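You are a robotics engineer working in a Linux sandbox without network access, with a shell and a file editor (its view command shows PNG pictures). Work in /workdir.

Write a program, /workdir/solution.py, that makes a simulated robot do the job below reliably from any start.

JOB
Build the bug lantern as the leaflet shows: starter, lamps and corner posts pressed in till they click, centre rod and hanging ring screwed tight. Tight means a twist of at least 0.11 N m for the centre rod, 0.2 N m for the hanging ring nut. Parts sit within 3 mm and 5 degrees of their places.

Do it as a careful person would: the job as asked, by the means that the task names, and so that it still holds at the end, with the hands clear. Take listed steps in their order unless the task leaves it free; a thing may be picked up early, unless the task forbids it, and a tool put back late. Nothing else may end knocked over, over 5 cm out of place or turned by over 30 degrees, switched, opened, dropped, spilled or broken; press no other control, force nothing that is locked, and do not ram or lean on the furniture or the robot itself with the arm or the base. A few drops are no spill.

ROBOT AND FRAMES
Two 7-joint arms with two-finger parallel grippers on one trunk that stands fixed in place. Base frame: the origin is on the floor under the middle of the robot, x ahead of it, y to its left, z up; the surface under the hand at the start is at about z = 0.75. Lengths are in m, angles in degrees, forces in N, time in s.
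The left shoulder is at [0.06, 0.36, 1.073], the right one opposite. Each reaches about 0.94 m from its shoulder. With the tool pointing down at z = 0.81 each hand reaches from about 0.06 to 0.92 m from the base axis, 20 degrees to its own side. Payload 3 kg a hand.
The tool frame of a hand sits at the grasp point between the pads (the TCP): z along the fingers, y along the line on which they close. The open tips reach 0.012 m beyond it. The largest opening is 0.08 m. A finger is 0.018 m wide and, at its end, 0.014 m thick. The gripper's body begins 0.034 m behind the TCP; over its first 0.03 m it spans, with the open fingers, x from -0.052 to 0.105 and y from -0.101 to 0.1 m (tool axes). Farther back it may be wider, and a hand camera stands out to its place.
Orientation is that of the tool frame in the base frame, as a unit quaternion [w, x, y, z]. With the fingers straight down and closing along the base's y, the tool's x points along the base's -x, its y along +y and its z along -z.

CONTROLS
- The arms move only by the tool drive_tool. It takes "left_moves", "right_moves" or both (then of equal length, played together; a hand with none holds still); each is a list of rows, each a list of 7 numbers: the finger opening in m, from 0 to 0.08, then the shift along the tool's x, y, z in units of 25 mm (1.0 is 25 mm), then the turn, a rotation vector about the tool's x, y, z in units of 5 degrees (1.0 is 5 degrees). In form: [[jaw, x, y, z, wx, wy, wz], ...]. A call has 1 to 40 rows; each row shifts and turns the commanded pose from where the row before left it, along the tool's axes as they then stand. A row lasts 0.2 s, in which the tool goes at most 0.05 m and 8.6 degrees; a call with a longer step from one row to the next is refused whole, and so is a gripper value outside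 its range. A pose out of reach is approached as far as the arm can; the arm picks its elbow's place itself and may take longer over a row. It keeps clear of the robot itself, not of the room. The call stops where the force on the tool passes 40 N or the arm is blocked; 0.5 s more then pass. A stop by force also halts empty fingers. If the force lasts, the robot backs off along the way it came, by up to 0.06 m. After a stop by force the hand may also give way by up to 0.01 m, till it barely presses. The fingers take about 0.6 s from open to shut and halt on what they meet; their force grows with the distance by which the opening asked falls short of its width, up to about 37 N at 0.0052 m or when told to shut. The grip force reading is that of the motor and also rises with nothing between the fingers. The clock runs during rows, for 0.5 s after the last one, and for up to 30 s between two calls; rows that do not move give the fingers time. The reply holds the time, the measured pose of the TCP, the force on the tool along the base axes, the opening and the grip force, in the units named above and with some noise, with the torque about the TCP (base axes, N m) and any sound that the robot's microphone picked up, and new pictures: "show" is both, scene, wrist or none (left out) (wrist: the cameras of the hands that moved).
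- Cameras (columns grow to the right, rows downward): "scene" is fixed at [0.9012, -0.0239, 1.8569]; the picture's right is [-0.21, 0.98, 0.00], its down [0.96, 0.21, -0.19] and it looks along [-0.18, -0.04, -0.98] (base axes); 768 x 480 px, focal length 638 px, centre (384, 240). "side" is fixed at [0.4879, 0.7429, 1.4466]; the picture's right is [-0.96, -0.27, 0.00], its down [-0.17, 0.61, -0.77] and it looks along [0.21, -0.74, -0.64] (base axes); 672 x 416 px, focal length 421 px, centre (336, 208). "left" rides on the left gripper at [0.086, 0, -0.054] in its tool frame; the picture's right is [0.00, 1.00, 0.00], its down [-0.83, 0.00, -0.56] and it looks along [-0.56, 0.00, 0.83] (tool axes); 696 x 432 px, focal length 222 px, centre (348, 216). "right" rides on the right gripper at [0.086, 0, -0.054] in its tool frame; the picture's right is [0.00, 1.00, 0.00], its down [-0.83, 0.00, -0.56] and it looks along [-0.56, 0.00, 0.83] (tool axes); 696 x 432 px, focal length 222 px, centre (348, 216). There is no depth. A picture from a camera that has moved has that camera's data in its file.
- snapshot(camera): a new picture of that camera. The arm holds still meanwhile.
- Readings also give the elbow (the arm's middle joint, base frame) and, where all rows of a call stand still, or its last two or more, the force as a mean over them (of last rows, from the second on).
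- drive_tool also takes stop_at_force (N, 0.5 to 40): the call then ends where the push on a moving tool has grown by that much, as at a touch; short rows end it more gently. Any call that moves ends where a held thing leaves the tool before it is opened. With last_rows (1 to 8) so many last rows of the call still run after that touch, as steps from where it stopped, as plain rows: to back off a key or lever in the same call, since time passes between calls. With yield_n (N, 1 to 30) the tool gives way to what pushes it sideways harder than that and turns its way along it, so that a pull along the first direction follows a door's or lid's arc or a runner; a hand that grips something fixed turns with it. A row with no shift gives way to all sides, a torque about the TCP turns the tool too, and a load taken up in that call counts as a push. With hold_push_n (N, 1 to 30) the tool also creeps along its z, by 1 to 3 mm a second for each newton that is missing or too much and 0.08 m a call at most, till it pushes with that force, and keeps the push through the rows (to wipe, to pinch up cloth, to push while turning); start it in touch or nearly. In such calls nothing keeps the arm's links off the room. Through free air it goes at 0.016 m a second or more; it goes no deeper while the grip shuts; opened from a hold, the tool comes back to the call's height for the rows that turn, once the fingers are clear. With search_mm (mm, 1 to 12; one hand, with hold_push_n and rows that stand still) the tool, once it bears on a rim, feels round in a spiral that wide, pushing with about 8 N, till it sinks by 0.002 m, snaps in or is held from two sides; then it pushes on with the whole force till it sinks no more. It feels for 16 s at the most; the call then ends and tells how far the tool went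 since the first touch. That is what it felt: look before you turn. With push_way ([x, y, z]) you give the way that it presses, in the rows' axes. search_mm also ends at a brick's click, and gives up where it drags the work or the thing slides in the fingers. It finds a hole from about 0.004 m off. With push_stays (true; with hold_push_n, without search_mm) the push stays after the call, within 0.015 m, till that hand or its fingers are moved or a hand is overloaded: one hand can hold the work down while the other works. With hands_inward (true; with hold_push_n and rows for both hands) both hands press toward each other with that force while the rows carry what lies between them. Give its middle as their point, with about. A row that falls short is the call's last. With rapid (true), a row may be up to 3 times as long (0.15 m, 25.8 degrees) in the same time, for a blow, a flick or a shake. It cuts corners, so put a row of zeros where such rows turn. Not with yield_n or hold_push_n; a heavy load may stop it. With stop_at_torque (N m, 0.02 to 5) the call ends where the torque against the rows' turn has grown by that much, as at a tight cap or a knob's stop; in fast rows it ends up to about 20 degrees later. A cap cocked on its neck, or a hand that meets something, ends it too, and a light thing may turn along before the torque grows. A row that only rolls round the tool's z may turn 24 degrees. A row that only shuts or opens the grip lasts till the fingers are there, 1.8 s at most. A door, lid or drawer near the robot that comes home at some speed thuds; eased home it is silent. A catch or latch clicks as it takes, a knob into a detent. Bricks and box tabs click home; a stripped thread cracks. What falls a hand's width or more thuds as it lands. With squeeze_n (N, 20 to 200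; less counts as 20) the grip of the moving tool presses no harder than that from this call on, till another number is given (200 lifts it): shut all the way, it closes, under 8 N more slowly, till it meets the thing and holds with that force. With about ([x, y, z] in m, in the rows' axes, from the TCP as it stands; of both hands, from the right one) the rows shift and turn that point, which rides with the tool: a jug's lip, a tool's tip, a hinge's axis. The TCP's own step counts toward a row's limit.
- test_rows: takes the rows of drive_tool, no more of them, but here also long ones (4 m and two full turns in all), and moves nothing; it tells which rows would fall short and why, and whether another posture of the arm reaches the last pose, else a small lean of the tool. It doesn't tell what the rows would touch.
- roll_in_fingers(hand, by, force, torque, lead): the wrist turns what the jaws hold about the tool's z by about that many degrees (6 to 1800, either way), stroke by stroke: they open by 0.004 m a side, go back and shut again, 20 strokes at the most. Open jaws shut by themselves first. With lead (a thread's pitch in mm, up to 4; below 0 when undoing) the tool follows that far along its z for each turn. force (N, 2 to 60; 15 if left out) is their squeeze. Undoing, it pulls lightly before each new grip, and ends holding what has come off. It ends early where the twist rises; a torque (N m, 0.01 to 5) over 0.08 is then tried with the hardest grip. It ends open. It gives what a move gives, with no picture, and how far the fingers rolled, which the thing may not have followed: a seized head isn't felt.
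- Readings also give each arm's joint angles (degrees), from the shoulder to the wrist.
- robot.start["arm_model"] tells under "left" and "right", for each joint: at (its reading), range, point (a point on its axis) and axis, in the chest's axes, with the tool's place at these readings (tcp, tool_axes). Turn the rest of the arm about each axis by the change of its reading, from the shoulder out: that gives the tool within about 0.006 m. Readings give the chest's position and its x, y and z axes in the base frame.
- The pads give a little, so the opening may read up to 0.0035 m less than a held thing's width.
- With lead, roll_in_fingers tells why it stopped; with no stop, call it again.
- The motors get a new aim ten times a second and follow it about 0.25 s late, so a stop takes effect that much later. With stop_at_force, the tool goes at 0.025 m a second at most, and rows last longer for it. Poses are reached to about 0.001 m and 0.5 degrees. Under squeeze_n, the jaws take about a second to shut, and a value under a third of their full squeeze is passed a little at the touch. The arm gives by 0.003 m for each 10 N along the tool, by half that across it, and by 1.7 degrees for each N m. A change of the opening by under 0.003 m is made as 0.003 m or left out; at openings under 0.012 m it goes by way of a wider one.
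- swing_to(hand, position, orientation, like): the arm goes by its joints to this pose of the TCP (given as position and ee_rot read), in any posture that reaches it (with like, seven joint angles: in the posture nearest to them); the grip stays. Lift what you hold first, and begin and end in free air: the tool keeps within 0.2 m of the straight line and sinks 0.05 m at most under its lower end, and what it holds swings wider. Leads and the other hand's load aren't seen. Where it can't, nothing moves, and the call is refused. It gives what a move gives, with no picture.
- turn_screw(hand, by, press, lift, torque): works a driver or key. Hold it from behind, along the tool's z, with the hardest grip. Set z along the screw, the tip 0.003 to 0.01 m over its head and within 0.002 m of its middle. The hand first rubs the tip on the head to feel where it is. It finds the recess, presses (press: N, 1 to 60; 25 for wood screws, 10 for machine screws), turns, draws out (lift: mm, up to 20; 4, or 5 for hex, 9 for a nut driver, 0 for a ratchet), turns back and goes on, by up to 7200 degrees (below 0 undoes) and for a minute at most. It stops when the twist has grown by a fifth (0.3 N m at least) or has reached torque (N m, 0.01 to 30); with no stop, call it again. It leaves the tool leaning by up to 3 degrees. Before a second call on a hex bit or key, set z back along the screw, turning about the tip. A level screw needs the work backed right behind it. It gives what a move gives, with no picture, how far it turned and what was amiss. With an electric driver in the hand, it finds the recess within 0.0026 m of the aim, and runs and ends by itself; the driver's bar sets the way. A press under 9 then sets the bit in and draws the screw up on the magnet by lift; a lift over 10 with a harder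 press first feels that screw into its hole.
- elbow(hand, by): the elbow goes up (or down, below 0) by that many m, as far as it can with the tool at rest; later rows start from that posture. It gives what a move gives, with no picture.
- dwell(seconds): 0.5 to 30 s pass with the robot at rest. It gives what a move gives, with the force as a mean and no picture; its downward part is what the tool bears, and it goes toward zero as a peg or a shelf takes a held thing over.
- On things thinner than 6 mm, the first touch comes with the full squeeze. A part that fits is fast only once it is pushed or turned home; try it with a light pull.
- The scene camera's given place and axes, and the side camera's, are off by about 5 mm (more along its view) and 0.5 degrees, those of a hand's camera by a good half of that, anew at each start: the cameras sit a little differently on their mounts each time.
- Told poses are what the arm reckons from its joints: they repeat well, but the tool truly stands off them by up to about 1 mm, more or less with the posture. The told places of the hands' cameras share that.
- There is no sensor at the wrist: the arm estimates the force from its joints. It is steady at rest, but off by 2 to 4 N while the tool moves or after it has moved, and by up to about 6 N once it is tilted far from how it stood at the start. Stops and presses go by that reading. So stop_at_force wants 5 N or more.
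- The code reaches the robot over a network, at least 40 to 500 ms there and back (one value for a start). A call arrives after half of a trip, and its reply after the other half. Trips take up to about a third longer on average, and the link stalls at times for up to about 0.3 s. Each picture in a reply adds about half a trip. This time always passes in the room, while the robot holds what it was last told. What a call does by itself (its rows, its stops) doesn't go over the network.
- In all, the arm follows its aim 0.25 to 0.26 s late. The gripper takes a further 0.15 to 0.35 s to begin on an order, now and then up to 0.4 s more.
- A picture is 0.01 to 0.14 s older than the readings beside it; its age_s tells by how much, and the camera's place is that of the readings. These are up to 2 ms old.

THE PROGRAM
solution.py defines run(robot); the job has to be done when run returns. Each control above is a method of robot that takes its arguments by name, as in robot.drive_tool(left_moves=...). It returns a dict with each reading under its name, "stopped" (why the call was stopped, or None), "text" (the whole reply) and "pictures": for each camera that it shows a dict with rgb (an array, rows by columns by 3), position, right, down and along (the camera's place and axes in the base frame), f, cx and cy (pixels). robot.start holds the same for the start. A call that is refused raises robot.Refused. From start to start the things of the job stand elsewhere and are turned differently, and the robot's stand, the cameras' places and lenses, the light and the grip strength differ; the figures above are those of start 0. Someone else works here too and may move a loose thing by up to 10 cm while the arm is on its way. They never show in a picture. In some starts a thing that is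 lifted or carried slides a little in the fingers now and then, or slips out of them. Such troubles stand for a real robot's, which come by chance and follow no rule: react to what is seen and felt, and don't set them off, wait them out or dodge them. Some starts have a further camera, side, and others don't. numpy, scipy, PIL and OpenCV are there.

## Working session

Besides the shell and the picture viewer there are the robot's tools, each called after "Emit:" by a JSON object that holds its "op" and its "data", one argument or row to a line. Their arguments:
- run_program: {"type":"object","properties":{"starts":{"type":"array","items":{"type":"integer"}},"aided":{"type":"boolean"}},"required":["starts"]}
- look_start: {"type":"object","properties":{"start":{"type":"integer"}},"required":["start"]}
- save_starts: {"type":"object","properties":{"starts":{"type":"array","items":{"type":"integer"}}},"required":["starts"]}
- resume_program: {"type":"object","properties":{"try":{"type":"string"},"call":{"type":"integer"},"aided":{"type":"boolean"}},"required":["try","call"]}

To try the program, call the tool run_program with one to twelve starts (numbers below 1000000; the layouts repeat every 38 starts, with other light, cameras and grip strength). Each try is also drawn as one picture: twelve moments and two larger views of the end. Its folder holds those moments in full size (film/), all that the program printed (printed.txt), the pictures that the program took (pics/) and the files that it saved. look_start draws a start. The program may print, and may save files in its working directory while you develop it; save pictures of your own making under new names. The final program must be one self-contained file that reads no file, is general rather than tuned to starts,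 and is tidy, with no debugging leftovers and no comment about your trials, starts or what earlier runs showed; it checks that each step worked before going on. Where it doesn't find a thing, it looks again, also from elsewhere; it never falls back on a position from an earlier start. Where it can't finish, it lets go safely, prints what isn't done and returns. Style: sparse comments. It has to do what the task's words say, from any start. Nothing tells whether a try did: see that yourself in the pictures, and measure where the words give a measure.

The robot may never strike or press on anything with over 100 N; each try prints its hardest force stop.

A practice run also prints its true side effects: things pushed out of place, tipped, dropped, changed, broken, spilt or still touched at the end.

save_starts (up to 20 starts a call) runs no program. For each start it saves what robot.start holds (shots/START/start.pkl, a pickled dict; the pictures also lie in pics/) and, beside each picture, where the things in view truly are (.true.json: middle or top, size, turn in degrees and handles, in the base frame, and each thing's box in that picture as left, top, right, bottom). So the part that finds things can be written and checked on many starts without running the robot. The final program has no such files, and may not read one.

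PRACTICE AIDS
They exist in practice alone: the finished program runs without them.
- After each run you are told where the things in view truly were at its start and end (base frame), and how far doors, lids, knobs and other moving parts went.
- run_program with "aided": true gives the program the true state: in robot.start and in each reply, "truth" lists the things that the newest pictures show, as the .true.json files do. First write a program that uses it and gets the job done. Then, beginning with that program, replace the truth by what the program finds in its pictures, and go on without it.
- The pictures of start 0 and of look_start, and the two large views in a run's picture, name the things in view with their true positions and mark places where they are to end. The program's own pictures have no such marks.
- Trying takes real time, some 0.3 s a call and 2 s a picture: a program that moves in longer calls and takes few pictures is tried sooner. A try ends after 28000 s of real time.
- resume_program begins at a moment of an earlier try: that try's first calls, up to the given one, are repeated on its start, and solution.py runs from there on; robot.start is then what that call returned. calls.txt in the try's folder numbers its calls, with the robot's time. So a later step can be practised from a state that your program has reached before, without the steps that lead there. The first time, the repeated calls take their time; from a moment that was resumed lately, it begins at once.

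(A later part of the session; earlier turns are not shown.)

```bash
cd /workdir; wc -l src/*; cat tmp/build.sh; cat src/a_geom.py src/b_shapes.py
```

```text
  206 src/a_geom.py
  185 src/b_shapes.py
  334 src/c_vision.py
  177 src/d_hand.py
  342 src/e_plan.py
  501 src/f_job.py
  197 src/z_dev.py
 1942 total
#!/bin/bash
cd /workdir
if [ "$1" = final ]; then cat src/[a-f]_*.py | grep -v '# dev$' > solution.py; else cat src/[a-f]_*.py src/z_dev.py $1 > solution.py; fi
python3 -m py_compile solution.py && wc -l solution.py
"""Builds the bug lantern in the leaflet's order. Lengths are in mm, angles in degrees."""
import contextlib
import functools
import itertools
from dataclasses import dataclass, replace

import cv2
import numpy as np
from scipy.optimize import least_squares
from scipy.spatial import ConvexHull, cKDTree
from scipy.spatial.transform import Rotation

X, Y, Z = np.eye(3)
TABLE = 750.0
RNG = np.random.default_rng(1)


# ---------------------------------------------------------------- geometry

def unit(v):
    return v / (np.linalg.norm(v, axis=-1, keepdims=True) + 1e-12)


def shift(*p):
    T = np.eye(4)
    T[:3, 3] = np.hstack(p)
    return T


def turn(axis, angle=1.0):
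    T = np.eye(4)
    T[:3, :3] = Rotation.from_rotvec(np.multiply(axis, angle), degrees=True).as_matrix()
    return T


def frame(p, x, y, z):
    T = shift(p)
    T[:3, :3] = np.column_stack([x, y, z])
    return T


def inv(T):
    return frame(-T[:3, :3].T @ T[:3, 3], *T[:3, :3])


def apply(T, points):
    return np.asarray(points, float) @ T[:3, :3].T + T[:3, 3]


def twist(d):
    return shift(d[:3]) @ turn(d[3:])


def untwist(T):
    return np.r_[T[:3, 3], Rotation.from_matrix(T[:3, :3]).as_rotvec(degrees=True)]


def apart(A, B):
    d = untwist(inv(A) @ B)
    return np.linalg.norm(d[:3]), np.linalg.norm(d[3:])


def above(T, height):
    return shift(0, 0, height) @ T


def spun(T, point, axis, angle):
    return shift(point) @ turn(axis, angle) @ shift(-np.asarray(point)) @ T


def angle_between(a, b):
    return np.degrees(np.arccos(np.clip(np.sum(a * b, -1), -1, 1)))


def yaw_of(T):
    return np.degrees(np.arctan2(T[1, 0], T[0, 0]))


def wrap(angle, period=360):
    return (angle + period / 2) % period - period / 2


def box(x0, x1, y0, y1, z0, z1):
    return np.array(list(itertools.product((x0, x1), (y0, y1), (z0, z1))), float)


def disc(r, z, sides=16):
    a = np.arange(sides) * 2 * np.pi / sides
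    r = r * 2 / (1 + np.cos(np.pi / sides))
    return np.column_stack([r * np.cos(a), r * np.sin(a), np.full(sides, float(z))])


def drum(r, z0, z1):
    return np.vstack([disc(r, z0), disc(r, z1)])


def rounded(w, d, r, z):
    a = np.radians([0, 30, 60, 90])
    arc = np.column_stack([w - r + r * np.cos(a), d - r + r * np.sin(a), np.full(4, float(z))])
    return np.vstack([arc, arc[::-1] * [-1, 1, 1], arc * [-1, -1, 1], arc[::-1] * [1, -1, 1]])


def oblong(w, d, z):
    return np.array([[w, d, z], [-w, d, z], [-w, -d, z], [w, -d, z]], float)


def walls(*outlines):
    """The convex pieces of a closed wall whose cross-section runs through the given outlines."""
    rings = np.array(outlines)
    return [np.vstack([rings[:, i - 1], rings[:, i]]) for i in range(rings.shape[1])]


def chamfered(wall, z0, z1):
    return (0, z0), (0, z1), (0.25 * wall, z1), (wall, z1 - wall), (wall, z0)


def socket(w, d, wall, z0, z1):
    return walls(*[oblong(w - inset, d - inset, z) for inset, z in chamfered(wall, z0, z1)])


def sleeve(r, wall, z0, z1):
    return walls(*[disc(r - inset, z, 12) for inset, z in chamfered(wall, z0, z1)])


def paint(colour, solids, T=np.eye(4)):
    return [(apply(T, s), colour) for s in solids]


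GREEN, CREAM, BLACK, GREY, WOOD, VIOLET, BRASS, STEEL, RED, WHITE, PAD = range(11)
COLOURS = np.array([(40, 68, 40), (195, 175, 145), (32, 30, 30), (155, 140, 122), (160, 112, 68), (120, 88, 145),
                    (185, 125, 35), (135, 122, 105), (160, 35, 30), (175, 165, 150), (55, 48, 48)], float)


class Shape:
    """A union of coloured convex solids, with points sampled along its edges and over its skin."""

    def __init__(self, solids, pitch=2.0):
        self.solids, self.pitch = solids, pitch
        planes, edges, skin = [], [], []
        for points, _ in solids:
            hull = ConvexHull(points)
            faces = np.unique(np.round(hull.equations, 3) + 0.0, axis=0)
            planes.append(faces)
            for i, corners in enumerate(hull.simplices):
                for k, j in enumerate(hull.neighbors[i]):
                    n1, n2 = hull.equations[i, :3], hull.equations[j, :3]
                    if j > i and n1 @ n2 < 0.995:
                        a, b = points[np.delete(corners, k)]
                        n = max(1, round(np.linalg.norm(b - a) / pitch))
                        along = a + np.outer((np.arange(n) + 0.5) / n, b - a)
                        edges.append(np.hstack([along, np.tile(np.r_[unit(b - a), n1, n2], (n, 1))]))
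            low, high = points.min(0), points.max(0)
            lattice = np.stack(np.meshgrid(*[np.linspace(a, b, int((b - a) / 7) + 2) for a, b in zip(low, high)]), -1)
            lattice = lattice.reshape(-1, 3)
            height = lattice @ faces[:, :3].T + faces[:, 3]
            lattice -= height.max(1, keepdims=True) * faces[height.argmax(1), :3]
            on = (abs(height.max(1)) < 4) & ((lattice @ faces[:, :3].T + faces[:, 3]).max(1) < 0.2)
            skin += [points, lattice[on]]
        most = max(map(len, planes))
        self.planes = np.array([np.resize(p, (most, 4)) for p in planes], np.float32)
        self.colours = np.array([c for _, c in solids])
        self.low = np.array([p.min(0) for p, _ in solids], np.float32)
        self.high = np.array([p.max(0) for p, _ in solids], np.float32)
        edges = np.vstack(edges)
        self.edges = edges[RNG.permutation(len(edges))].reshape(-1, 4, 3)
        skin = np.vstack(skin + [edges[:, :3]])
        self.skin = skin[np.unique(np.round(skin / 4), axis=0, return_index=True)[1]]
        self.middle = (self.low.min(0) + self.high.max(0)).astype(float) / 2
        self.radius = np.linalg.norm(self.skin - self.middle, axis=1).max()

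    def cast(self, origin, rays):
        """For the rays that hit: their indices, distances, colours and the normals there."""
        origin, rays = origin.astype(np.float32), rays.astype(np.float32)
        to = self.middle - origin
        near = np.flatnonzero((rays @ to) ** 2 > to @ to - self.radius ** 2 - 1)
        slope = 1 / (rays[near] + 1e-9)
        enter, leave = np.zeros((1, 1), np.float32), np.full((1, 1), 1e5, np.float32)
        for k in range(3):
            a, b = (np.outer(slope[:, k], bound[:, k] - origin[k]) for bound in (self.low, self.high))
            enter, leave = np.maximum(enter, np.minimum(a, b)), np.minimum(leave, np.maximum(a, b))
        r, s = np.nonzero(enter <= leave)
        r = near[r]
        rate = np.einsum('nkj,nj->nk', self.planes[s, :, :3], rays[r]) + 1e-9
        t = -(self.planes[:, :, :3] @ origin + self.planes[:, :, 3])[s] / rate
        face = np.where(rate < 0, t, -1e9).argmax(1)
        enter = t[np.arange(len(r)), face]
        hit = np.flatnonzero((enter < np.where(rate > 0, t, 1e9).min(1)) & (enter > 0))
        hit = hit[np.argsort(enter[hit])]
        hit = hit[np.unique(r[hit], return_index=True)[1]]
        return r[hit], enter[hit], self.colours[s[hit]], self.planes[s[hit], face[hit], :3]


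def joined(bodies):
    return Shape([(apply(T, s), c) for shape, T in bodies for s, c in shape.solids], bodies[0][0].pitch)


def cast(origin, rays, bodies):
    """Distance, colour, normal and body index of what each ray meets first; bodies are (shape, pose) pairs."""
    depth = np.where(rays[:, 2] < -0.05, (TABLE - 0.5 - origin[2]) / np.minimum(rays[:, 2], -0.05), 1e4)
    colour, normal, owner = np.full(len(rays), WOOD), np.tile(Z, (len(rays), 1)), np.full(len(rays), -1)
    for k, (shape, T) in enumerate(bodies):
        i, t, c, n = shape.cast(apply(inv(T), origin), rays @ T[:3, :3])
        first = (t < depth[i]) | (owner[i] < 0)
        i = i[first]
        depth[i], colour[i], normal[i], owner[i] = t[first], c[first], n[first] @ T[:3, :3].T, k
    return depth, colour, normal, owner


# ---------------------------------------------------------------- the hand and the kit

def finger_shape():
    def slab(x, *section):
        return np.array([(s * x, y, z) for y, z in section for s in (-1, 1)])

    body = [slab(8.75, (9.55, 10), (14.5, 10), (14.6, -5.5), (9.55, -5.5)),
            slab(9.4, (8.1, -5.5), (15.3, -5.5), (26.2, -21.8), (17.1, -21.8)),
            slab(9.4, (12.5, -24), (26.2, -21.8), (26.2, -34), (11, -34))]
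    return paint(PAD, [slab(8.75, (0, 10), (9.55, 10), (9.55, -5.2), (0, -5.2))]) + paint(WHITE, body)


def finger_pair(gap):
    """Both fingers, with only those edges that stand out clearly in the hand's own camera."""
    shape = Shape([((s + [0, gap / 2, 0]) * [1, side, 1], c) for s, c in finger_shape() for side in (1, -1)], 1.0)
    y, z, lengthwise = abs(shape.edges[:, 0, 1]) - gap / 2, shape.edges[:, 0, 2], abs(shape.edges[:, 1, 1]) < 0.9
    shape.edges = shape.edges[(y > 2.5) & ((z > -19) | ((y > 20) & (z > -30) & lengthwise))]
    return shape


FINGERS = [Shape([(s * [1, side, 1], c) for s, c in finger_shape()], 3.0) for side in (1, -1)]
HAND_BOXES = [(-20, 20, -103, 103, -48, -34), (-26, 26, -104, 104, -104, -48), (-53, -26, -17, 17, -82, -44),
              (74, 114, -15, 15, -84, -46), (26, 56, -8, 8, -100, -76), (56, 80, -8, 8, -90, -66),
              (-45, 45, -45, 45, -260, -94), (-75, -20, -80, -20, -150, -104)]
FINGER_BOXES = [(-9, 9, 0, 14.6, -5.5, 11), (-9.5, 9.5, 8, 20.5, -14, -5.5), (-9.5, 9.5, 11, 26.2, -34, -14)]
LINK = 62.0
PALM = Shape(paint(WHITE, [box(-15, 15, -100, 100, -60, -34)]), 20.0)
BODY = Shape(paint(WHITE, [box(*b) for b in HAND_BOXES]), 6.0)


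def finger_bodies(tool, gap):
    return [(FINGERS[0], tool @ shift(0, gap / 2, 0)), (FINGERS[1], tool @ shift(0, -gap / 2, 0))]


FLOOR = 30.0
QUARTERS = [turn(Z, a) for a in (0, 90, 180, 270)]
HALVES = QUARTERS[::2]
ROUND = [turn(Z, a) for a in range(0, 360, 30)]


def base_solids():
    slab = [rounded(78.5, 78.5, 1, 0), rounded(81.5, 81.5, 4, 3), rounded(81.5, 81.5, 4, 28.5),
            rounded(80, 80, 2.5, FLOOR)]
    solids = paint(GREEN, [np.vstack(slab)])
    for T in QUARTERS:
        solids += paint(GREEN, socket(13.3, 13.3, 3, FLOOR, 44), T @ shift(66, 66, 0))
        solids += paint(GREEN, [box(62.2, 70, -52.7, 52.7, FLOOR, 43.7)], T)
    for T in HALVES:
        solids += paint(BLACK, socket(48.5, 5, 3, FLOOR, 42), T @ shift(0, 28.5, 0))
        solids += paint(CREAM, socket(12.5, 19.5, 3.1, FLOOR, 43), T @ shift(34, 0, 0))
    return solids + paint(CREAM, sleeve(13.4, 2.8, FLOOR, 41), shift(0, -48, 0)) + paint(STEEL, [drum(3.1, FLOOR, 41)])


def tray_solids():
    rim = walls(rounded(125.5, 165.5, 13, 0), rounded(125.5, 165.5, 13, 11.5), rounded(123.5, 163.5, 11, 11.5),
                rounded(123.5, 163.5, 11, 0))
    return paint(GREY, [np.vstack([rounded(123.5, 163.5, 11, 0), rounded(123.5, 163.5, 11, 4)])] + rim)


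def plate_solids(colour, w, h, bars, bar):
    rails = [box(-w, w, -1.5, 1.5, 0, 13.5), box(-w, w, -1.5, 1.5, h - 13.5, h)]
    rails += [box(x, x + 8, -1.5, 1.5, 13.5, h - 13.5) for x in (-w, w - 8)]
    places = np.linspace(8 - w, w - 8, bars + 2)[1:-1]
    return paint(colour, rails + [box(x - bar, x + bar, -1.2, 1.2, 13.5, h - 13.5) for x in places])


def lamp_solids():
    tube = np.vstack([disc(6.25, 24, 12), disc(6.25, 99, 12), disc(4.7, 103, 12), disc(2, 105, 12)])
    return paint(CREAM, [box(-8.8, 8.8, -16, 16, 0, 24)]) + paint(VIOLET, [tube + [0, 7.2, 0], tube - [0, 7.2, 0]])


def ring_solids():
    hoop = walls(*[disc(13.6 + 2.2 * np.cos(a), 2.2 * np.sin(a), 14) for a in np.arange(10) * np.pi / 5])
    return paint(BRASS, [drum(12, 0, 16.5)]) + paint(BRASS, hoop, shift(0, 0, 31) @ turn(Y, 90))


def roof_solids():
    boss = walls(disc(13.8, 17), disc(13.8, 36), disc(3.6, 36), disc(3.6, 17))
    return paint(GREEN, [np.vstack([oblong(84, 84, 0), oblong(84, 84, 8.3), oblong(12, 12, 22)])] + boss)


RACK_SLOTS = {'wire grid': [shift(-42, y, 4) for y in (-126, -76)],
              'corner post': [shift(85, y, 4) for y in (-120, -40, 40, 120)],
              'guard panel': [shift(-42, y, 4) for y in (-22, 28, 78, 128)]}
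ROD_SLOT = shift(95, -45, 4)


def rack_solids():
    sizes = {'wire grid': (48, 4.6), 'corner post': (13.2, 13.2), 'guard panel': (63, 4.6)}
    return tray_solids() + [s for name, slots in RACK_SLOTS.items() for T in slots
                            for s in paint(GREY, socket(*sizes[name], 2.6, 0, 16), T)]


def holder_solids():
    lamps = [s for x in (30, 90) for s in paint(GREY, socket(12, 19.5, 3, 4, 12), shift(x, -110, 0))]
    return tray_solids() + lamps + paint(GREY, sleeve(11, 3, 0, 21), ROD_SLOT)


BASE = Shape(base_solids())
RACK = Shape(rack_solids(), 4.0)
TRAY = Shape(holder_solids(), 3.0)
LEAFLET = Shape(paint(CREAM, [box(0, 2, -210, 210, 0, 297)], turn(Y, 29)), 4.0)
ROD = Shape(paint(STEEL, [drum(7, 0, 89), drum(9.2, 89, 114.5), drum(2.5, 114.5, 160)]))
STARTER = Shape(paint(CREAM, [drum(10.4, 0, 20.3), drum(10.4, 27.3, 34)]) + paint(RED, [drum(10.4, 20.3, 27.3)]), 1.0)
LAMP = Shape(lamp_solids(), 1.5)
GRID = Shape(plate_solids(STEEL, 45, 100, 0, 0), 1.5)
POST = Shape(paint(BLACK, [box(-5.1, 5.1, -5.1, 5.1, 0, 120)] + [apply(T, box(2.6, 10, 2.6, 10, 0, 120)) for T in QUARTERS]))
PANEL = Shape(plate_solids(GREEN, 60, 104, 8, 1.5))
ROOF = Shape(roof_solids())
RING = Shape(ring_solids(), 1.0)


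def resting(shape, *turns):
    """The poses in which the shape rests on the origin after each of these turns."""
    poses = [T @ shift(-shape.middle) for T in turns]
    return [shift(0, 0, -apply(T, shape.skin)[:, 2].min()) @ T for T in poses]


@dataclass(eq=False)
class Spot:
    """A place to grip a part: its x and z, the width there and the ways the jaws may lie round the part's axis.
    It is amid if the part runs on evenly to both sides."""
    x: float
    z: float
    width: float
    spins: list
    cost: float = 0.0
    amid: bool = False


@dataclass(eq=False)
class Kind:
    """turns leave it looking the same; seats are in the base's frame; depth is how far it goes in and lean how far
    the hand may lean while fitting it; from a tilt of `rights` it drops back on its foot; quality is the share of
    its edges that a clear picture shows; swivel is how far it may be turned on the table."""
    name: str
    shape: Shape
    turns: list
    rests: list
    spots: list = ()
    seats: list = ()
    depth: float = 0.0
    fastening: str = 'loose'
    lean: float = 40.0
    rights: float = 0.0
    quality: float = 0.6
    swivel: float = 180.0


UP, FLAT, ON_EDGE = np.eye(4), turn(Y, 90), turn(X, 90)
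FLIP = shift(0, 0, 120) @ turn(X, 180)
CROSSWISE, LENGTHWISE = QUARTERS[1::2], [turn(X, 90), turn(X, -90)]
KINDS = {k.name: k for k in [
    Kind('base', BASE, [UP], [UP], [Spot(x, 45, 67, HALVES) for x in (28, -28)]),
    Kind('rack', RACK, [UP], [UP], swivel=30),
    Kind('tray', TRAY, [UP], [UP], swivel=30),
    Kind('leaflet', LEAFLET, [UP], [UP], swivel=30),
    Kind('centre rod', ROD, ROUND, resting(ROD, UP, turn(Y, 88.6)),
         [Spot(0, 134, 5, ROUND), Spot(0, 102, 18.4, ROUND, 2), Spot(0, 70, 14, ROUND, 1, True)],
         [shift(0, 0, 36)], 5, 'screw', 64),
    Kind('starter', STARTER, ROUND, resting(STARTER, UP, FLAT),
         [Spot(0, 27, 20.8, ROUND), Spot(0, 31, 20.8, ROUND, 0.7), Spot(0, 17, 34, LENGTHWISE, 4)],
         [shift(0, -48, FLOOR)], 11, 'press', 40, 16),
    Kind('lamp', LAMP, HALVES, resting(LAMP, UP, turn(Y, 92), turn(X, 91.6)),
         [Spot(0, 12, 32, HALVES), Spot(0, 12, 17.6, CROSSWISE, 0.3)]
         + [Spot(0, z, 27, HALVES, 0, 50 < z < 80) for z in (42, 61, 76, 91)]
         + [Spot(0, z, 12.5, CROSSWISE, 0.3, z == 61) for z in (61, 88)],
         [T @ shift(34, 0, FLOOR) for T in HALVES], 13, 'press'),
    Kind('wire grid', GRID, HALVES, resting(GRID, UP, ON_EDGE),
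         [Spot(x, z, 3, HALVES, abs(x) / 40 + (z - 96) / 6)
          for x in (0, 8, -8, 16, -16, 24, -24, 34, -34, 42, -42) for z in (96, 101)],
         [T @ shift(0, 28.5, FLOOR) for T in HALVES], 12, lean=55),
    Kind('corner post', POST, QUARTERS + [T @ FLIP for T in QUARTERS], resting(POST, UP, FLAT),
         [Spot(0, z, 20, QUARTERS) for z in (104, 16)] + [Spot(0, 60, 20, QUARTERS, 1, True)],
         [T @ shift(66, 66, FLOOR) for T in QUARTERS], 15, 'press'),
    Kind('guard panel', PANEL, HALVES, resting(PANEL, UP, ON_EDGE),
         [Spot(x, 100, 3, HALVES, abs(x) / 40) for x in (0, 18, -18, 28, -28, 37, -37)],
         [T @ shift(0, 66, 44) for T in QUARTERS], 106, lean=55),
    Kind('roof', ROOF, QUARTERS, [UP], [Spot(0, 36, 27.6, ROUND)], [shift(0, 0, 144)], 46, quality=0.75),
    Kind('hanging ring', RING, HALVES, resting(RING, UP, *[FLAT @ turn(Z, a) for a in (0, 35, 90, -35)]),
         [Spot(0, 45, 4.4, CROSSWISE), Spot(0, 11, 24, ROUND), Spot(0, 23.4, 46.8, LENGTHWISE, 4)],
         [shift(0, 0, 186) @ T for T in ROUND[:6]], 4, 'screw', 25, 23),
]}
```

```bash
cd /workdir; cat src/c_vision.py
```

```text
# ---------------------------------------------------------------- vision

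MOUNT = frame([86.3, 0, -54.1], Y, unit(np.array([-0.8267, 0, -0.5627])), unit(np.array([-0.5627, 0, 0.8267])))
CREDIT, GOOD, SURE = 0.55, 0.78, 0.95

# Brightness, redness and blueness of each material against the table's wood (logarithms), with their spreads.
TINTS = {GREEN: (-0.6, -0.62, 0.12, 0.4, 0.12, 0.17), BLACK: (-1.2, -0.22, 0.33, 0.3, 0.1, 0.15),
         GREY: (0.1, -0.19, 0.29, 0.33, 0.06, 0.1), WOOD: (0.0, -0.01, 0.03, 0.35, 0.06, 0.11),
         VIOLET: (0.0, -0.08, 0.82, 0.35, 0.09, 0.17), BRASS: (-0.1, 0.0, -0.6, 0.45, 0.12, 0.24),
         RED: (-0.6, 0.5, 0.22, 0.4, 0.2, 0.18)}
TINT_OF = np.array([list(TINTS).index({CREAM: GREY, STEEL: GREY, WHITE: GREY, PAD: BLACK}.get(c, c)) for c in range(11)])


class Camera:
    def __init__(self):
        self.mount, self.wood = MOUNT, None


class View:
    """One picture. For a hand's camera it also knows the tool's pose and how far the fingers stood apart."""

    def __init__(self, picture, source, gap=None):
        self.source, self.gap, self.f = source, gap, picture['f']
        self.centre = np.array([picture['cx'], picture['cy']]) - 0.5
        self.image = cv2.GaussianBlur(picture['rgb'].astype(np.float32), (0, 0), 0.6)
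        self.size = np.array(self.image.shape[1::-1])
        axes = Rotation.from_matrix(np.column_stack([picture[k] for k in ('right', 'down', 'along')])).as_matrix()
        self.tool = frame(1000 * np.array(picture['position']), *axes.T) @ inv(MOUNT)
        self.blockers = [] if gap is None else [(PALM, self.tool)] + finger_bodies(self.tool, gap)
        if source.wood is None:
            pixels = self.project(np.column_stack([RNG.uniform([600, -500], [900, 500], (4000, 2)), np.full(4000, TABLE)]))
            colours = np.log(sample(self.image, pixels[self.shows(pixels)][None])[0] + 8)
            order = np.argsort(colours[:, 2] - colours[:, 0])
            source.wood = np.median(colours[order[:len(order) // 3]], axis=0)

    @property
    def camera(self):
        return self.tool @ self.source.mount

    def tints(self):
        """For each pixel, how likely it shows each material, in per cent."""
        r, g, b = np.moveaxis(np.log(self.image + 8) - self.source.wood, 2, 0).astype(np.float32)
        traits = (r + g + b) / 3, r - g, b - g
        odds = np.array([(1 + sum(((traits[k] - t[k]) / t[k + 3]) ** 2 for k in range(3)) / 6) ** -4.5 for t in TINTS.values()])
        return (100 * odds / (odds.sum(0) + 1e-3)).astype(np.uint8)

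    def open_area(self, bodies):
        """For each pixel, whether it sees down to the table or a tray past the hands and these bodies."""
        pixels = np.stack(np.meshgrid(*[np.arange(1.5, n, 4) for n in self.size]), -1)
        rays = self.rays(pixels.reshape(-1, 2))
        depth, _, _, owner = cast(self.camera[:3, 3], rays, self.blockers + bodies)
        free = (owner < 0) | (self.camera[2, 3] + depth * rays[:, 2] < TABLE + 12)
        return cv2.resize(cv2.erode(free.reshape(pixels.shape[:2]).astype(np.float32), np.ones((2, 2))), tuple(self.size))

    def project(self, points):
        p = apply(inv(self.camera), points)
        return self.centre + self.f * p[..., :2] / np.maximum(p[..., 2:], 1.0)

    def rays(self, pixels):
        return unit(np.insert((pixels - self.centre) / self.f, 2, 1.0, axis=-1)) @ self.camera[:3, :3].T

    def shows(self, pixels, margin=2):
        return ((pixels > margin) & (pixels < self.size - 1 - margin)).all(-1)


def sample(image, pixels, mode=cv2.INTER_LINEAR):
    p = pixels.astype(np.float32)
    return cv2.remap(image, p[..., 0], p[..., 1], mode, borderMode=cv2.BORDER_REPLICATE)


def across(view, points, tangents):
    pixels = view.project(points)
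    step = view.project(points + 0.5 * tangents) - pixels
    return pixels, unit(step)[:, ::-1] * [1, -1], 2 * np.linalg.norm(step, axis=1)


def outline(view, shape, T, others, most=450):
    """The shape's edge points that should show in the view, with the colour step across each and a weight."""
    origin = view.camera[:3, 3]
    edges = shape.edges
    sight = edges[:, 0] - apply(inv(T), origin)
    front = np.einsum('nkj,nj->nk', edges[:, 2:], sight) < 0
    sharp = np.einsum('nj,nj->n', edges[:, 2], edges[:, 3]) < 0.75
    edges = edges[(front[:, 0] != front[:, 1]) | (sharp & front[:, 0])]
    points = apply(T, edges[:, 0])
    pixels, normals, scale = across(view, points, edges[:, 1] @ T[:3, :3].T)
    keep = np.flatnonzero(view.shows(pixels) & (RNG.random(len(edges)) < 1.2 * scale))[:4 * most]
    edges, points, pixels, normals = edges[keep], points[keep], pixels[keep], normals[keep]
    probes = np.vstack([pixels, pixels - 0.9 * normals, pixels + 0.9 * normals])
    found = cast(origin, view.rays(probes), [(shape, T)] + others)
    depth, colour, normal, owner = (a.reshape(3, len(edges), *a.shape[1:]) for a in found)
    distance = np.linalg.norm(points - origin, axis=1)
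    seen = (depth[0] > distance - 1.2) & ((owner[1] == 0) | (owner[2] == 0))
    seen &= ~((owner[1:] != 0) & (depth[1:] < distance - 4)).any(0)
    step, mean = COLOURS[colour[2]] - COLOURS[colour[1]], COLOURS[colour[2]] + COLOURS[colour[1]]
    level = np.linalg.norm(mean, axis=1, keepdims=True)
    brighter = (step * mean).sum(1, keepdims=True) / level ** 2
    step = np.where(abs(brighter) > 0.25, step, step - brighter * mean)
    vague = (colour[1:] == STEEL).any(0) | ((colour[1:] == WHITE).any(0) & (abs(brighter[:, 0]) < 0.25))
    signed = (np.linalg.norm(step, axis=1) > 0.06 * level[:, 0]) & ~vague
    step = unit(step) * np.where(abs(brighter) > 0.25, 1.0, 1.8) * signed[:, None]
    crease = (normal[1] * normal[2]).sum(1) < 0.8
    weight = np.where(signed, 1.0, np.where(colour[1] != colour[2], 0.7, 0.3 * crease)) * seen
    keep = np.flatnonzero(weight)[:most]
    return edges[keep, :2], step[keep], weight[keep]


def peaks(view, pixels, normals, steps, reach):
    """Offsets and strengths of the clearest edges on a line across each pixel."""
    offsets = np.arange(-2 * reach - 3, 2 * reach + 4) / 2
    profile = sample(view.image, pixels[:, None] + offsets[:, None] * normals[:, None], cv2.INTER_CUBIC)
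    change = profile[:, 2:] - profile[:, :-2]
    signed = np.einsum('nmc,nc->nm', change, steps)
    slope = np.where(steps.any(1)[:, None], signed, np.linalg.norm(change, axis=2))
    a, b, c = slope[:, :-2], slope[:, 1:-1], slope[:, 2:]
    top = (b > a) & (b >= c) & (b > 0)
    place = offsets[2:-2] + top * 0.25 * (a - c) / np.minimum(a - 2 * b + c, -1e-6)
    relative = top * b / (np.linalg.norm(profile[:, 2:-2], axis=2) + 30)
    strength = relative ** 2 / (relative ** 2 + 0.035 ** 2)
    strength *= (0.55 + 0.45 * relative / (relative.max(1, keepdims=True) + 1e-6))
    best = np.argsort(-strength, axis=1)[:, :2 + reach // 2]
    return np.take_along_axis(place, best, 1), np.take_along_axis(strength, best, 1)


def nearest(moves, places, strengths, blur):
    error = places - moves[..., None]
    match = strengths * np.exp(-0.5 * (error / blur) ** 2)
    k = match.argmax(-1)[..., None]
    return np.take_along_axis(error, k, -1)[..., 0], np.take_along_axis(match, k, -1)[..., 0]


def fit(shape, T, views, others, sigma, about=None, blocked=True):
    """Moves the shape onto the edges in the views. sigma says how far off it may be along and round the axes
    of the frame `about`. Returns the pose, the share of its edges that were found and the information matrix."""
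    about = T @ shift(shape.middle) if about is None else about
    sigma = np.asarray(sigma, float)
    start, d, quality, information = inv(about) @ T, np.zeros(6), 0.0, np.zeros((6, 6))
    lines = None
    for stage in range(3):
        F = about @ twist(d * sigma)
        T = F @ start
        if stage < 2:
            lines = [(v, *outline(v, shape, T, others + (v.blockers if blocked else []), 600 // (len(views) + 1)))
                     for v in views]
            lines = [line for line in lines if len(line[1]) > 5]
        if not lines:
            return T, 0.0, information
        rows = []
        for view, edges, steps, weight in lines:
            points = apply(T, edges[:, 0])
            pixels, normals, _ = across(view, points, edges[:, 1] @ T[:3, :3].T)
            moved = [points + 0.1 * a for a in about[:3, :3].T]
            moved += [points + np.radians(0.1) * np.cross(a, points - F[:3, 3]) for a in about[:3, :3].T]
            rows.append((view, pixels, normals, steps, 10 * ((view.project(np.array(moved)) - pixels) * normals).sum(2).T))
        raw = np.vstack([r[4] for r in rows])
        J, weight = raw * sigma, np.concatenate([line[3] for line in lines])
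        spread = np.percentile(np.linalg.norm(J, axis=1), 85)
        reach = int(np.clip(2.5 * spread, 3, 24)) if stage == 0 else 3
        places, strengths = (np.vstack(a) for a in zip(*[peaks(*r[:4], reach) for r in rows]))
        weight = weight / weight.sum()
        tries, blurs = np.zeros((1, 6)), [1.2, 0.9, 0.7, 0.7, 0.7]
        if stage == 0:
            blur = np.clip(spread / 4, 1.0, 2.5)
            grid = np.arange(-reach, reach + 0.1, 0.5)
            table = nearest(np.tile(grid[:, None], len(J)), places, strengths, blur)[1]
            tries = RNG.normal(size=(2500, 6)) * RNG.uniform(0.4, 1.3, (2500, 1)) * (sigma > 0)
            cells = np.clip(np.rint(2 * (tries @ J.T + reach)), 0, len(grid) - 1).astype(int)
            score = table[cells, np.arange(len(J))] @ weight - 0.004 * (tries ** 2).sum(1)
            tries = np.vstack([np.zeros(6), tries[np.argsort(-score)[:15]]])
            blurs = np.geomspace(blur, 0.8, 7)
        for blur in blurs:
            error, match = nearest(tries @ J.T, places, strengths, blur)
            w = 250 * match * weight
            H = np.einsum('kn,ni,nj->kij', w, J, J, optimize=True) + np.eye(6)
            tries = tries + np.linalg.solve(H, ((w * error) @ J - tries - d)[..., None])[..., 0]
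        match = nearest(tries @ J.T, places, strengths, 0.8)[1]
        k = np.argmax(match @ weight - 0.004 * ((tries + d) ** 2).sum(1))
        d, quality = d + tries[k], match[k] @ weight
        information = raw.T @ (raw * (250 * match[k] * weight)[:, None])
    return about @ twist(d * sigma) @ start, quality, information


def colour_match(shape, T, views, others):
    """How well the pictures' colours agree with the shape where it should show."""
    points = apply(T, shape.skin[RNG.integers(len(shape.skin), size=300)] * 0.9 + 0.1 * shape.middle)
    tints, odds = [], []
    for view in views:
        pixels = view.project(points)
        pixels = pixels[view.shows(pixels)]
        _, colour, _, owner = cast(view.camera[:3, 3], view.rays(pixels), [(shape, T)] + others + view.blockers)
        column, row = np.rint(pixels[owner == 0]).astype(int).T
        tints += list(TINT_OF[colour[owner == 0]])
        odds += list(view.tints[TINT_OF[colour[owner == 0]], row, column] / 100)
    tints, odds = np.array(tints), np.array(odds)
    return np.average(odds, weights=np.bincount(tints)[tints] ** -0.5) if len(odds) > 15 else 0.0


def marks(shape, T):
    """Points in the shape with their tints, and points round it, as rows of x, y, z, tint and weight."""
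    low, high = apply(T, shape.skin).min(0), apply(T, shape.skin).max(0)
    aims = apply(T, shape.skin[RNG.integers(len(shape.skin), size=900)] * 0.93 + 0.07 * shape.middle)
    eye = (low + high) / 2 + [-170, 0, 300]
    rays = unit(aims - eye)
    depth, colour, _, owner = cast(eye, rays, [(shape, T)])
    points, tints = (eye + rays * depth[:, None])[owner == 0], TINT_OF[colour[owner == 0]]
    share = np.bincount(tints)[tints] ** -0.8 * np.where(tints == TINT_OF[GREY], 0.25, 1)
    pick = RNG.choice(len(points), 48, p=share / share.sum())
    rows = np.column_stack([points[pick, :2], 5 * np.rint(points[pick, 2] / 5), tints[pick], np.full(48, 1 / 48)])
    flat = apply(T, shape.skin)[:, :2]
    rim = cv2.convexHull(flat.astype(np.float32))[:, 0].astype(float)
    rim = np.vstack([rim, rim[:1]])
    length = np.r_[0, np.cumsum(np.linalg.norm(np.diff(rim, axis=0), axis=1))]
    rim = np.column_stack([np.interp(np.linspace(0, length[-1], 24, endpoint=False), length, c) for c in rim.T])
    rim += 9 * unit(np.roll(rim, -1, 0) - np.roll(rim, 1, 0))[:, ::-1] * [1, -1]
    main = np.bincount(tints[pick]).argmax()
    return np.vstack([rows, np.column_stack([rim, np.full((24, 3), [10, main, -0.9 / 24])])])


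def seeds(kind, views, region, others):
    """The poses on the table within the region (x0, x1, y0, y1) whose colours suit the kind best."""
    cell, pad = 2.5, int(kind.shape.radius / 2.5) + 8
    xs, ys = (np.arange(a - pad * cell, b + pad * cell, cell) for a, b in (region[:2], region[2:]))
    size = len(xs) - 2 * pad, len(ys) - 2 * pad
    marked = [marks(kind.shape, rest) for rest in kind.rests]
    wanted, areas = np.unique(np.vstack(marked)[:, 2:4], axis=0), [view.open_area(others) for view in views]
    charts, found = {}, []
    for z in np.unique(wanted[:, 0]):
        tints = wanted[wanted[:, 0] == z, 1].astype(int)
        level, odds, weight = np.stack(np.broadcast_arrays(xs[:, None], ys, TABLE + 2 + z), -1), 0.02, 0.15
        for view, area in zip(views, areas):
            pixels = view.project(level)
            seen = view.shows(pixels) * sample(area, pixels)
            odds, weight = odds + seen / 100 * [sample(view.tints[tint], pixels) for tint in tints], weight + seen
        charts.update({(z, tint): cv2.GaussianBlur(chart / weight, (0, 0), 0.8) for tint, chart in zip(tints, odds)})
    for rest, rows in zip(kind.rests, marked):
        for yaw in np.arange(-kind.swivel, kind.swivel, 90 / int(kind.shape.radius / 10 + 3)):
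            score = np.zeros(size, np.float32)
            cells = np.rint(apply(turn(Z, yaw), rows[:, :3])[:, :2] / cell).astype(int) + pad
            for (i, j), (_, _, z, tint, share) in zip(cells, rows):
                score += share * charts[z, tint][i:i + size[0], j:j + size[1]]
            tops = np.argwhere(score == cv2.dilate(score, np.ones((9, 9))))
            tops = tops[np.argsort(-score[tuple(tops.T)])[:4]]
            found += [(score[i, j], shift(xs[i + pad], ys[j + pad], TABLE + 2) @ turn(Z, yaw) @ rest) for i, j in tops]
    found.sort(key=lambda f: -f[0])
    return [T for score, T in found if score > 0.5 * found[0][0]]


def alike(kind, A, B, distance, angle):
    if np.linalg.norm(apply(A, kind.shape.middle) - apply(B, kind.shape.middle)) > distance:
        return False
    return max(np.trace((A @ S)[:3, :3].T @ B[:3, :3]) for S in kind.turns) > 1 + 2 * np.cos(np.radians(angle))


def clearest(views, shape, T, others, count=3):
    """The views that show most of the shape."""
    points = apply(T, shape.skin[RNG.integers(len(shape.skin), size=60)] * 0.9 + 0.1 * shape.middle)

    def merit(view):
        pixels = view.project(points)
        depth, _, _, owner = cast(view.camera[:3, 3], view.rays(pixels), [(shape, T)] + others + view.blockers)
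        return ((owner == 0) * view.shows(pixels) / depth).sum()

    return views if len(views) <= count else sorted(views, key=merit)[-count:]


def settle(kind, T, views, others, side, height=0.3, tilt=0.1):
    """Fits a resting thing that may be so far off sideways, in height and in tilt. Returns its pose and credit."""
    shape = kind.shape
    about, views = shift(apply(T, shape.middle)), clearest(views, shape, T, others)
    T, quality, _ = fit(shape, T, views, others, [side, side, height, tilt, tilt, 60 * side / shape.radius], about)
    return T, quality / kind.quality * min(1.0, 0.25 + colour_match(shape, T, views, others))


def track(kind, T, views, others, sides=(1.5, 4, 9)):
    """Fits a resting thing near its pose, casting wider until it shows clearly."""
    best = T, 0.0
    for side in sides:
        found = settle(kind, T, views, others, side)
        if side > 2:
            found = settle(kind, found[0], views, others, 1.2)
        best = found if found[1] > best[1] + 0.04 else best
        if best[1] > SURE:
            break
    return best


def search(kind, views, region, others, taken=()):
    """The likeliest pose of a thing of this kind in the region, away from the poses already taken."""
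    tried, best, radius = [], (None, 0.0), kind.shape.radius
    spacing = 8 + np.ptp(kind.shape.skin[:, :2], axis=0).min() / 2
    for T in seeds(kind, views, region, others):
        nearby = [S for S in tried if alike(kind, T, S, radius, 180)]
        if (len(nearby) > 5 or any(alike(kind, T, S, 8 + radius / 20, 20) for S in nearby)
                or any(alike(kind, T, S, spacing, 180) for S in taken)):
            continue
        tried.append(T)
        T, _ = settle(kind, T, views, others, 3 + radius / 35, 1.5, 60 / radius)
        T, credit = settle(kind, T, views, others, 1.8, 1, 60 / radius)
        if credit > best[1] and not any(alike(kind, T, S, spacing, 180) for S in taken):
            best = T, credit
        if len(tried) >= (4 if best[1] > SURE + 0.15 else 8 if best[1] > GOOD else 20):
            break
    return best


def calibrate(views, base=None):
    """Finds how a hand's camera sits on its mount, from the fingers and, if it is known, the base in its pictures."""
    source, terms = views[0].source, []

    def term(view, T, information, about, doubt):
        spread = np.linalg.inv(information + 1e-3 * np.eye(6)) + np.diag(np.square(doubt))
        return view.tool, inv(view.camera) @ about, inv(T) @ about, np.linalg.cholesky(np.linalg.inv(spread)).T

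    def misses(d):
        mount, moved = MOUNT @ twist(d[:6]), twist(np.r_[d[6:9], 0, 0, d[9]])
        rows = [W @ untwist(inv(tool @ mount @ seen) @ (base @ moved if on_base else tool) @ local)
                for on_base, (tool, seen, local, W) in terms]
        return np.concatenate(rows + [d[:6] / [3, 3, 3, 0.3, 0.3, 0.3], d[6:] / [9, 9, 0.7, 9]])

    for view in views:
        pair, T = finger_pair(view.gap), view.tool
        for sigma in ([3, 3, 3, 0.1, 0.1, 0.1], [1, 1, 1, 0.2, 0.2, 0.2]):
            T, quality, information = fit(pair, T, [view], [], sigma, view.tool, blocked=False)
        if quality > 0.6:
            terms.append((False, term(view, T, information, T, [0.9, 0.3, 1.0, 0.08, 0.5, 0.08])))
        if base is not None:
            about = base @ shift(0, 0, 35)
            T, quality, information = fit(BASE, base, [view], [], [2, 2, 1, 0.25, 0.25, 0.7], about)
            if quality > 0.35:
                terms.append((True, term(view, T, information, T @ shift(0, 0, 35), [0.5, 0.5, 0.5, 0.1, 0.1, 0.1])))
    source.mount = MOUNT @ twist(least_squares(misses, np.zeros(10), loss='soft_l1').x[:6])
```

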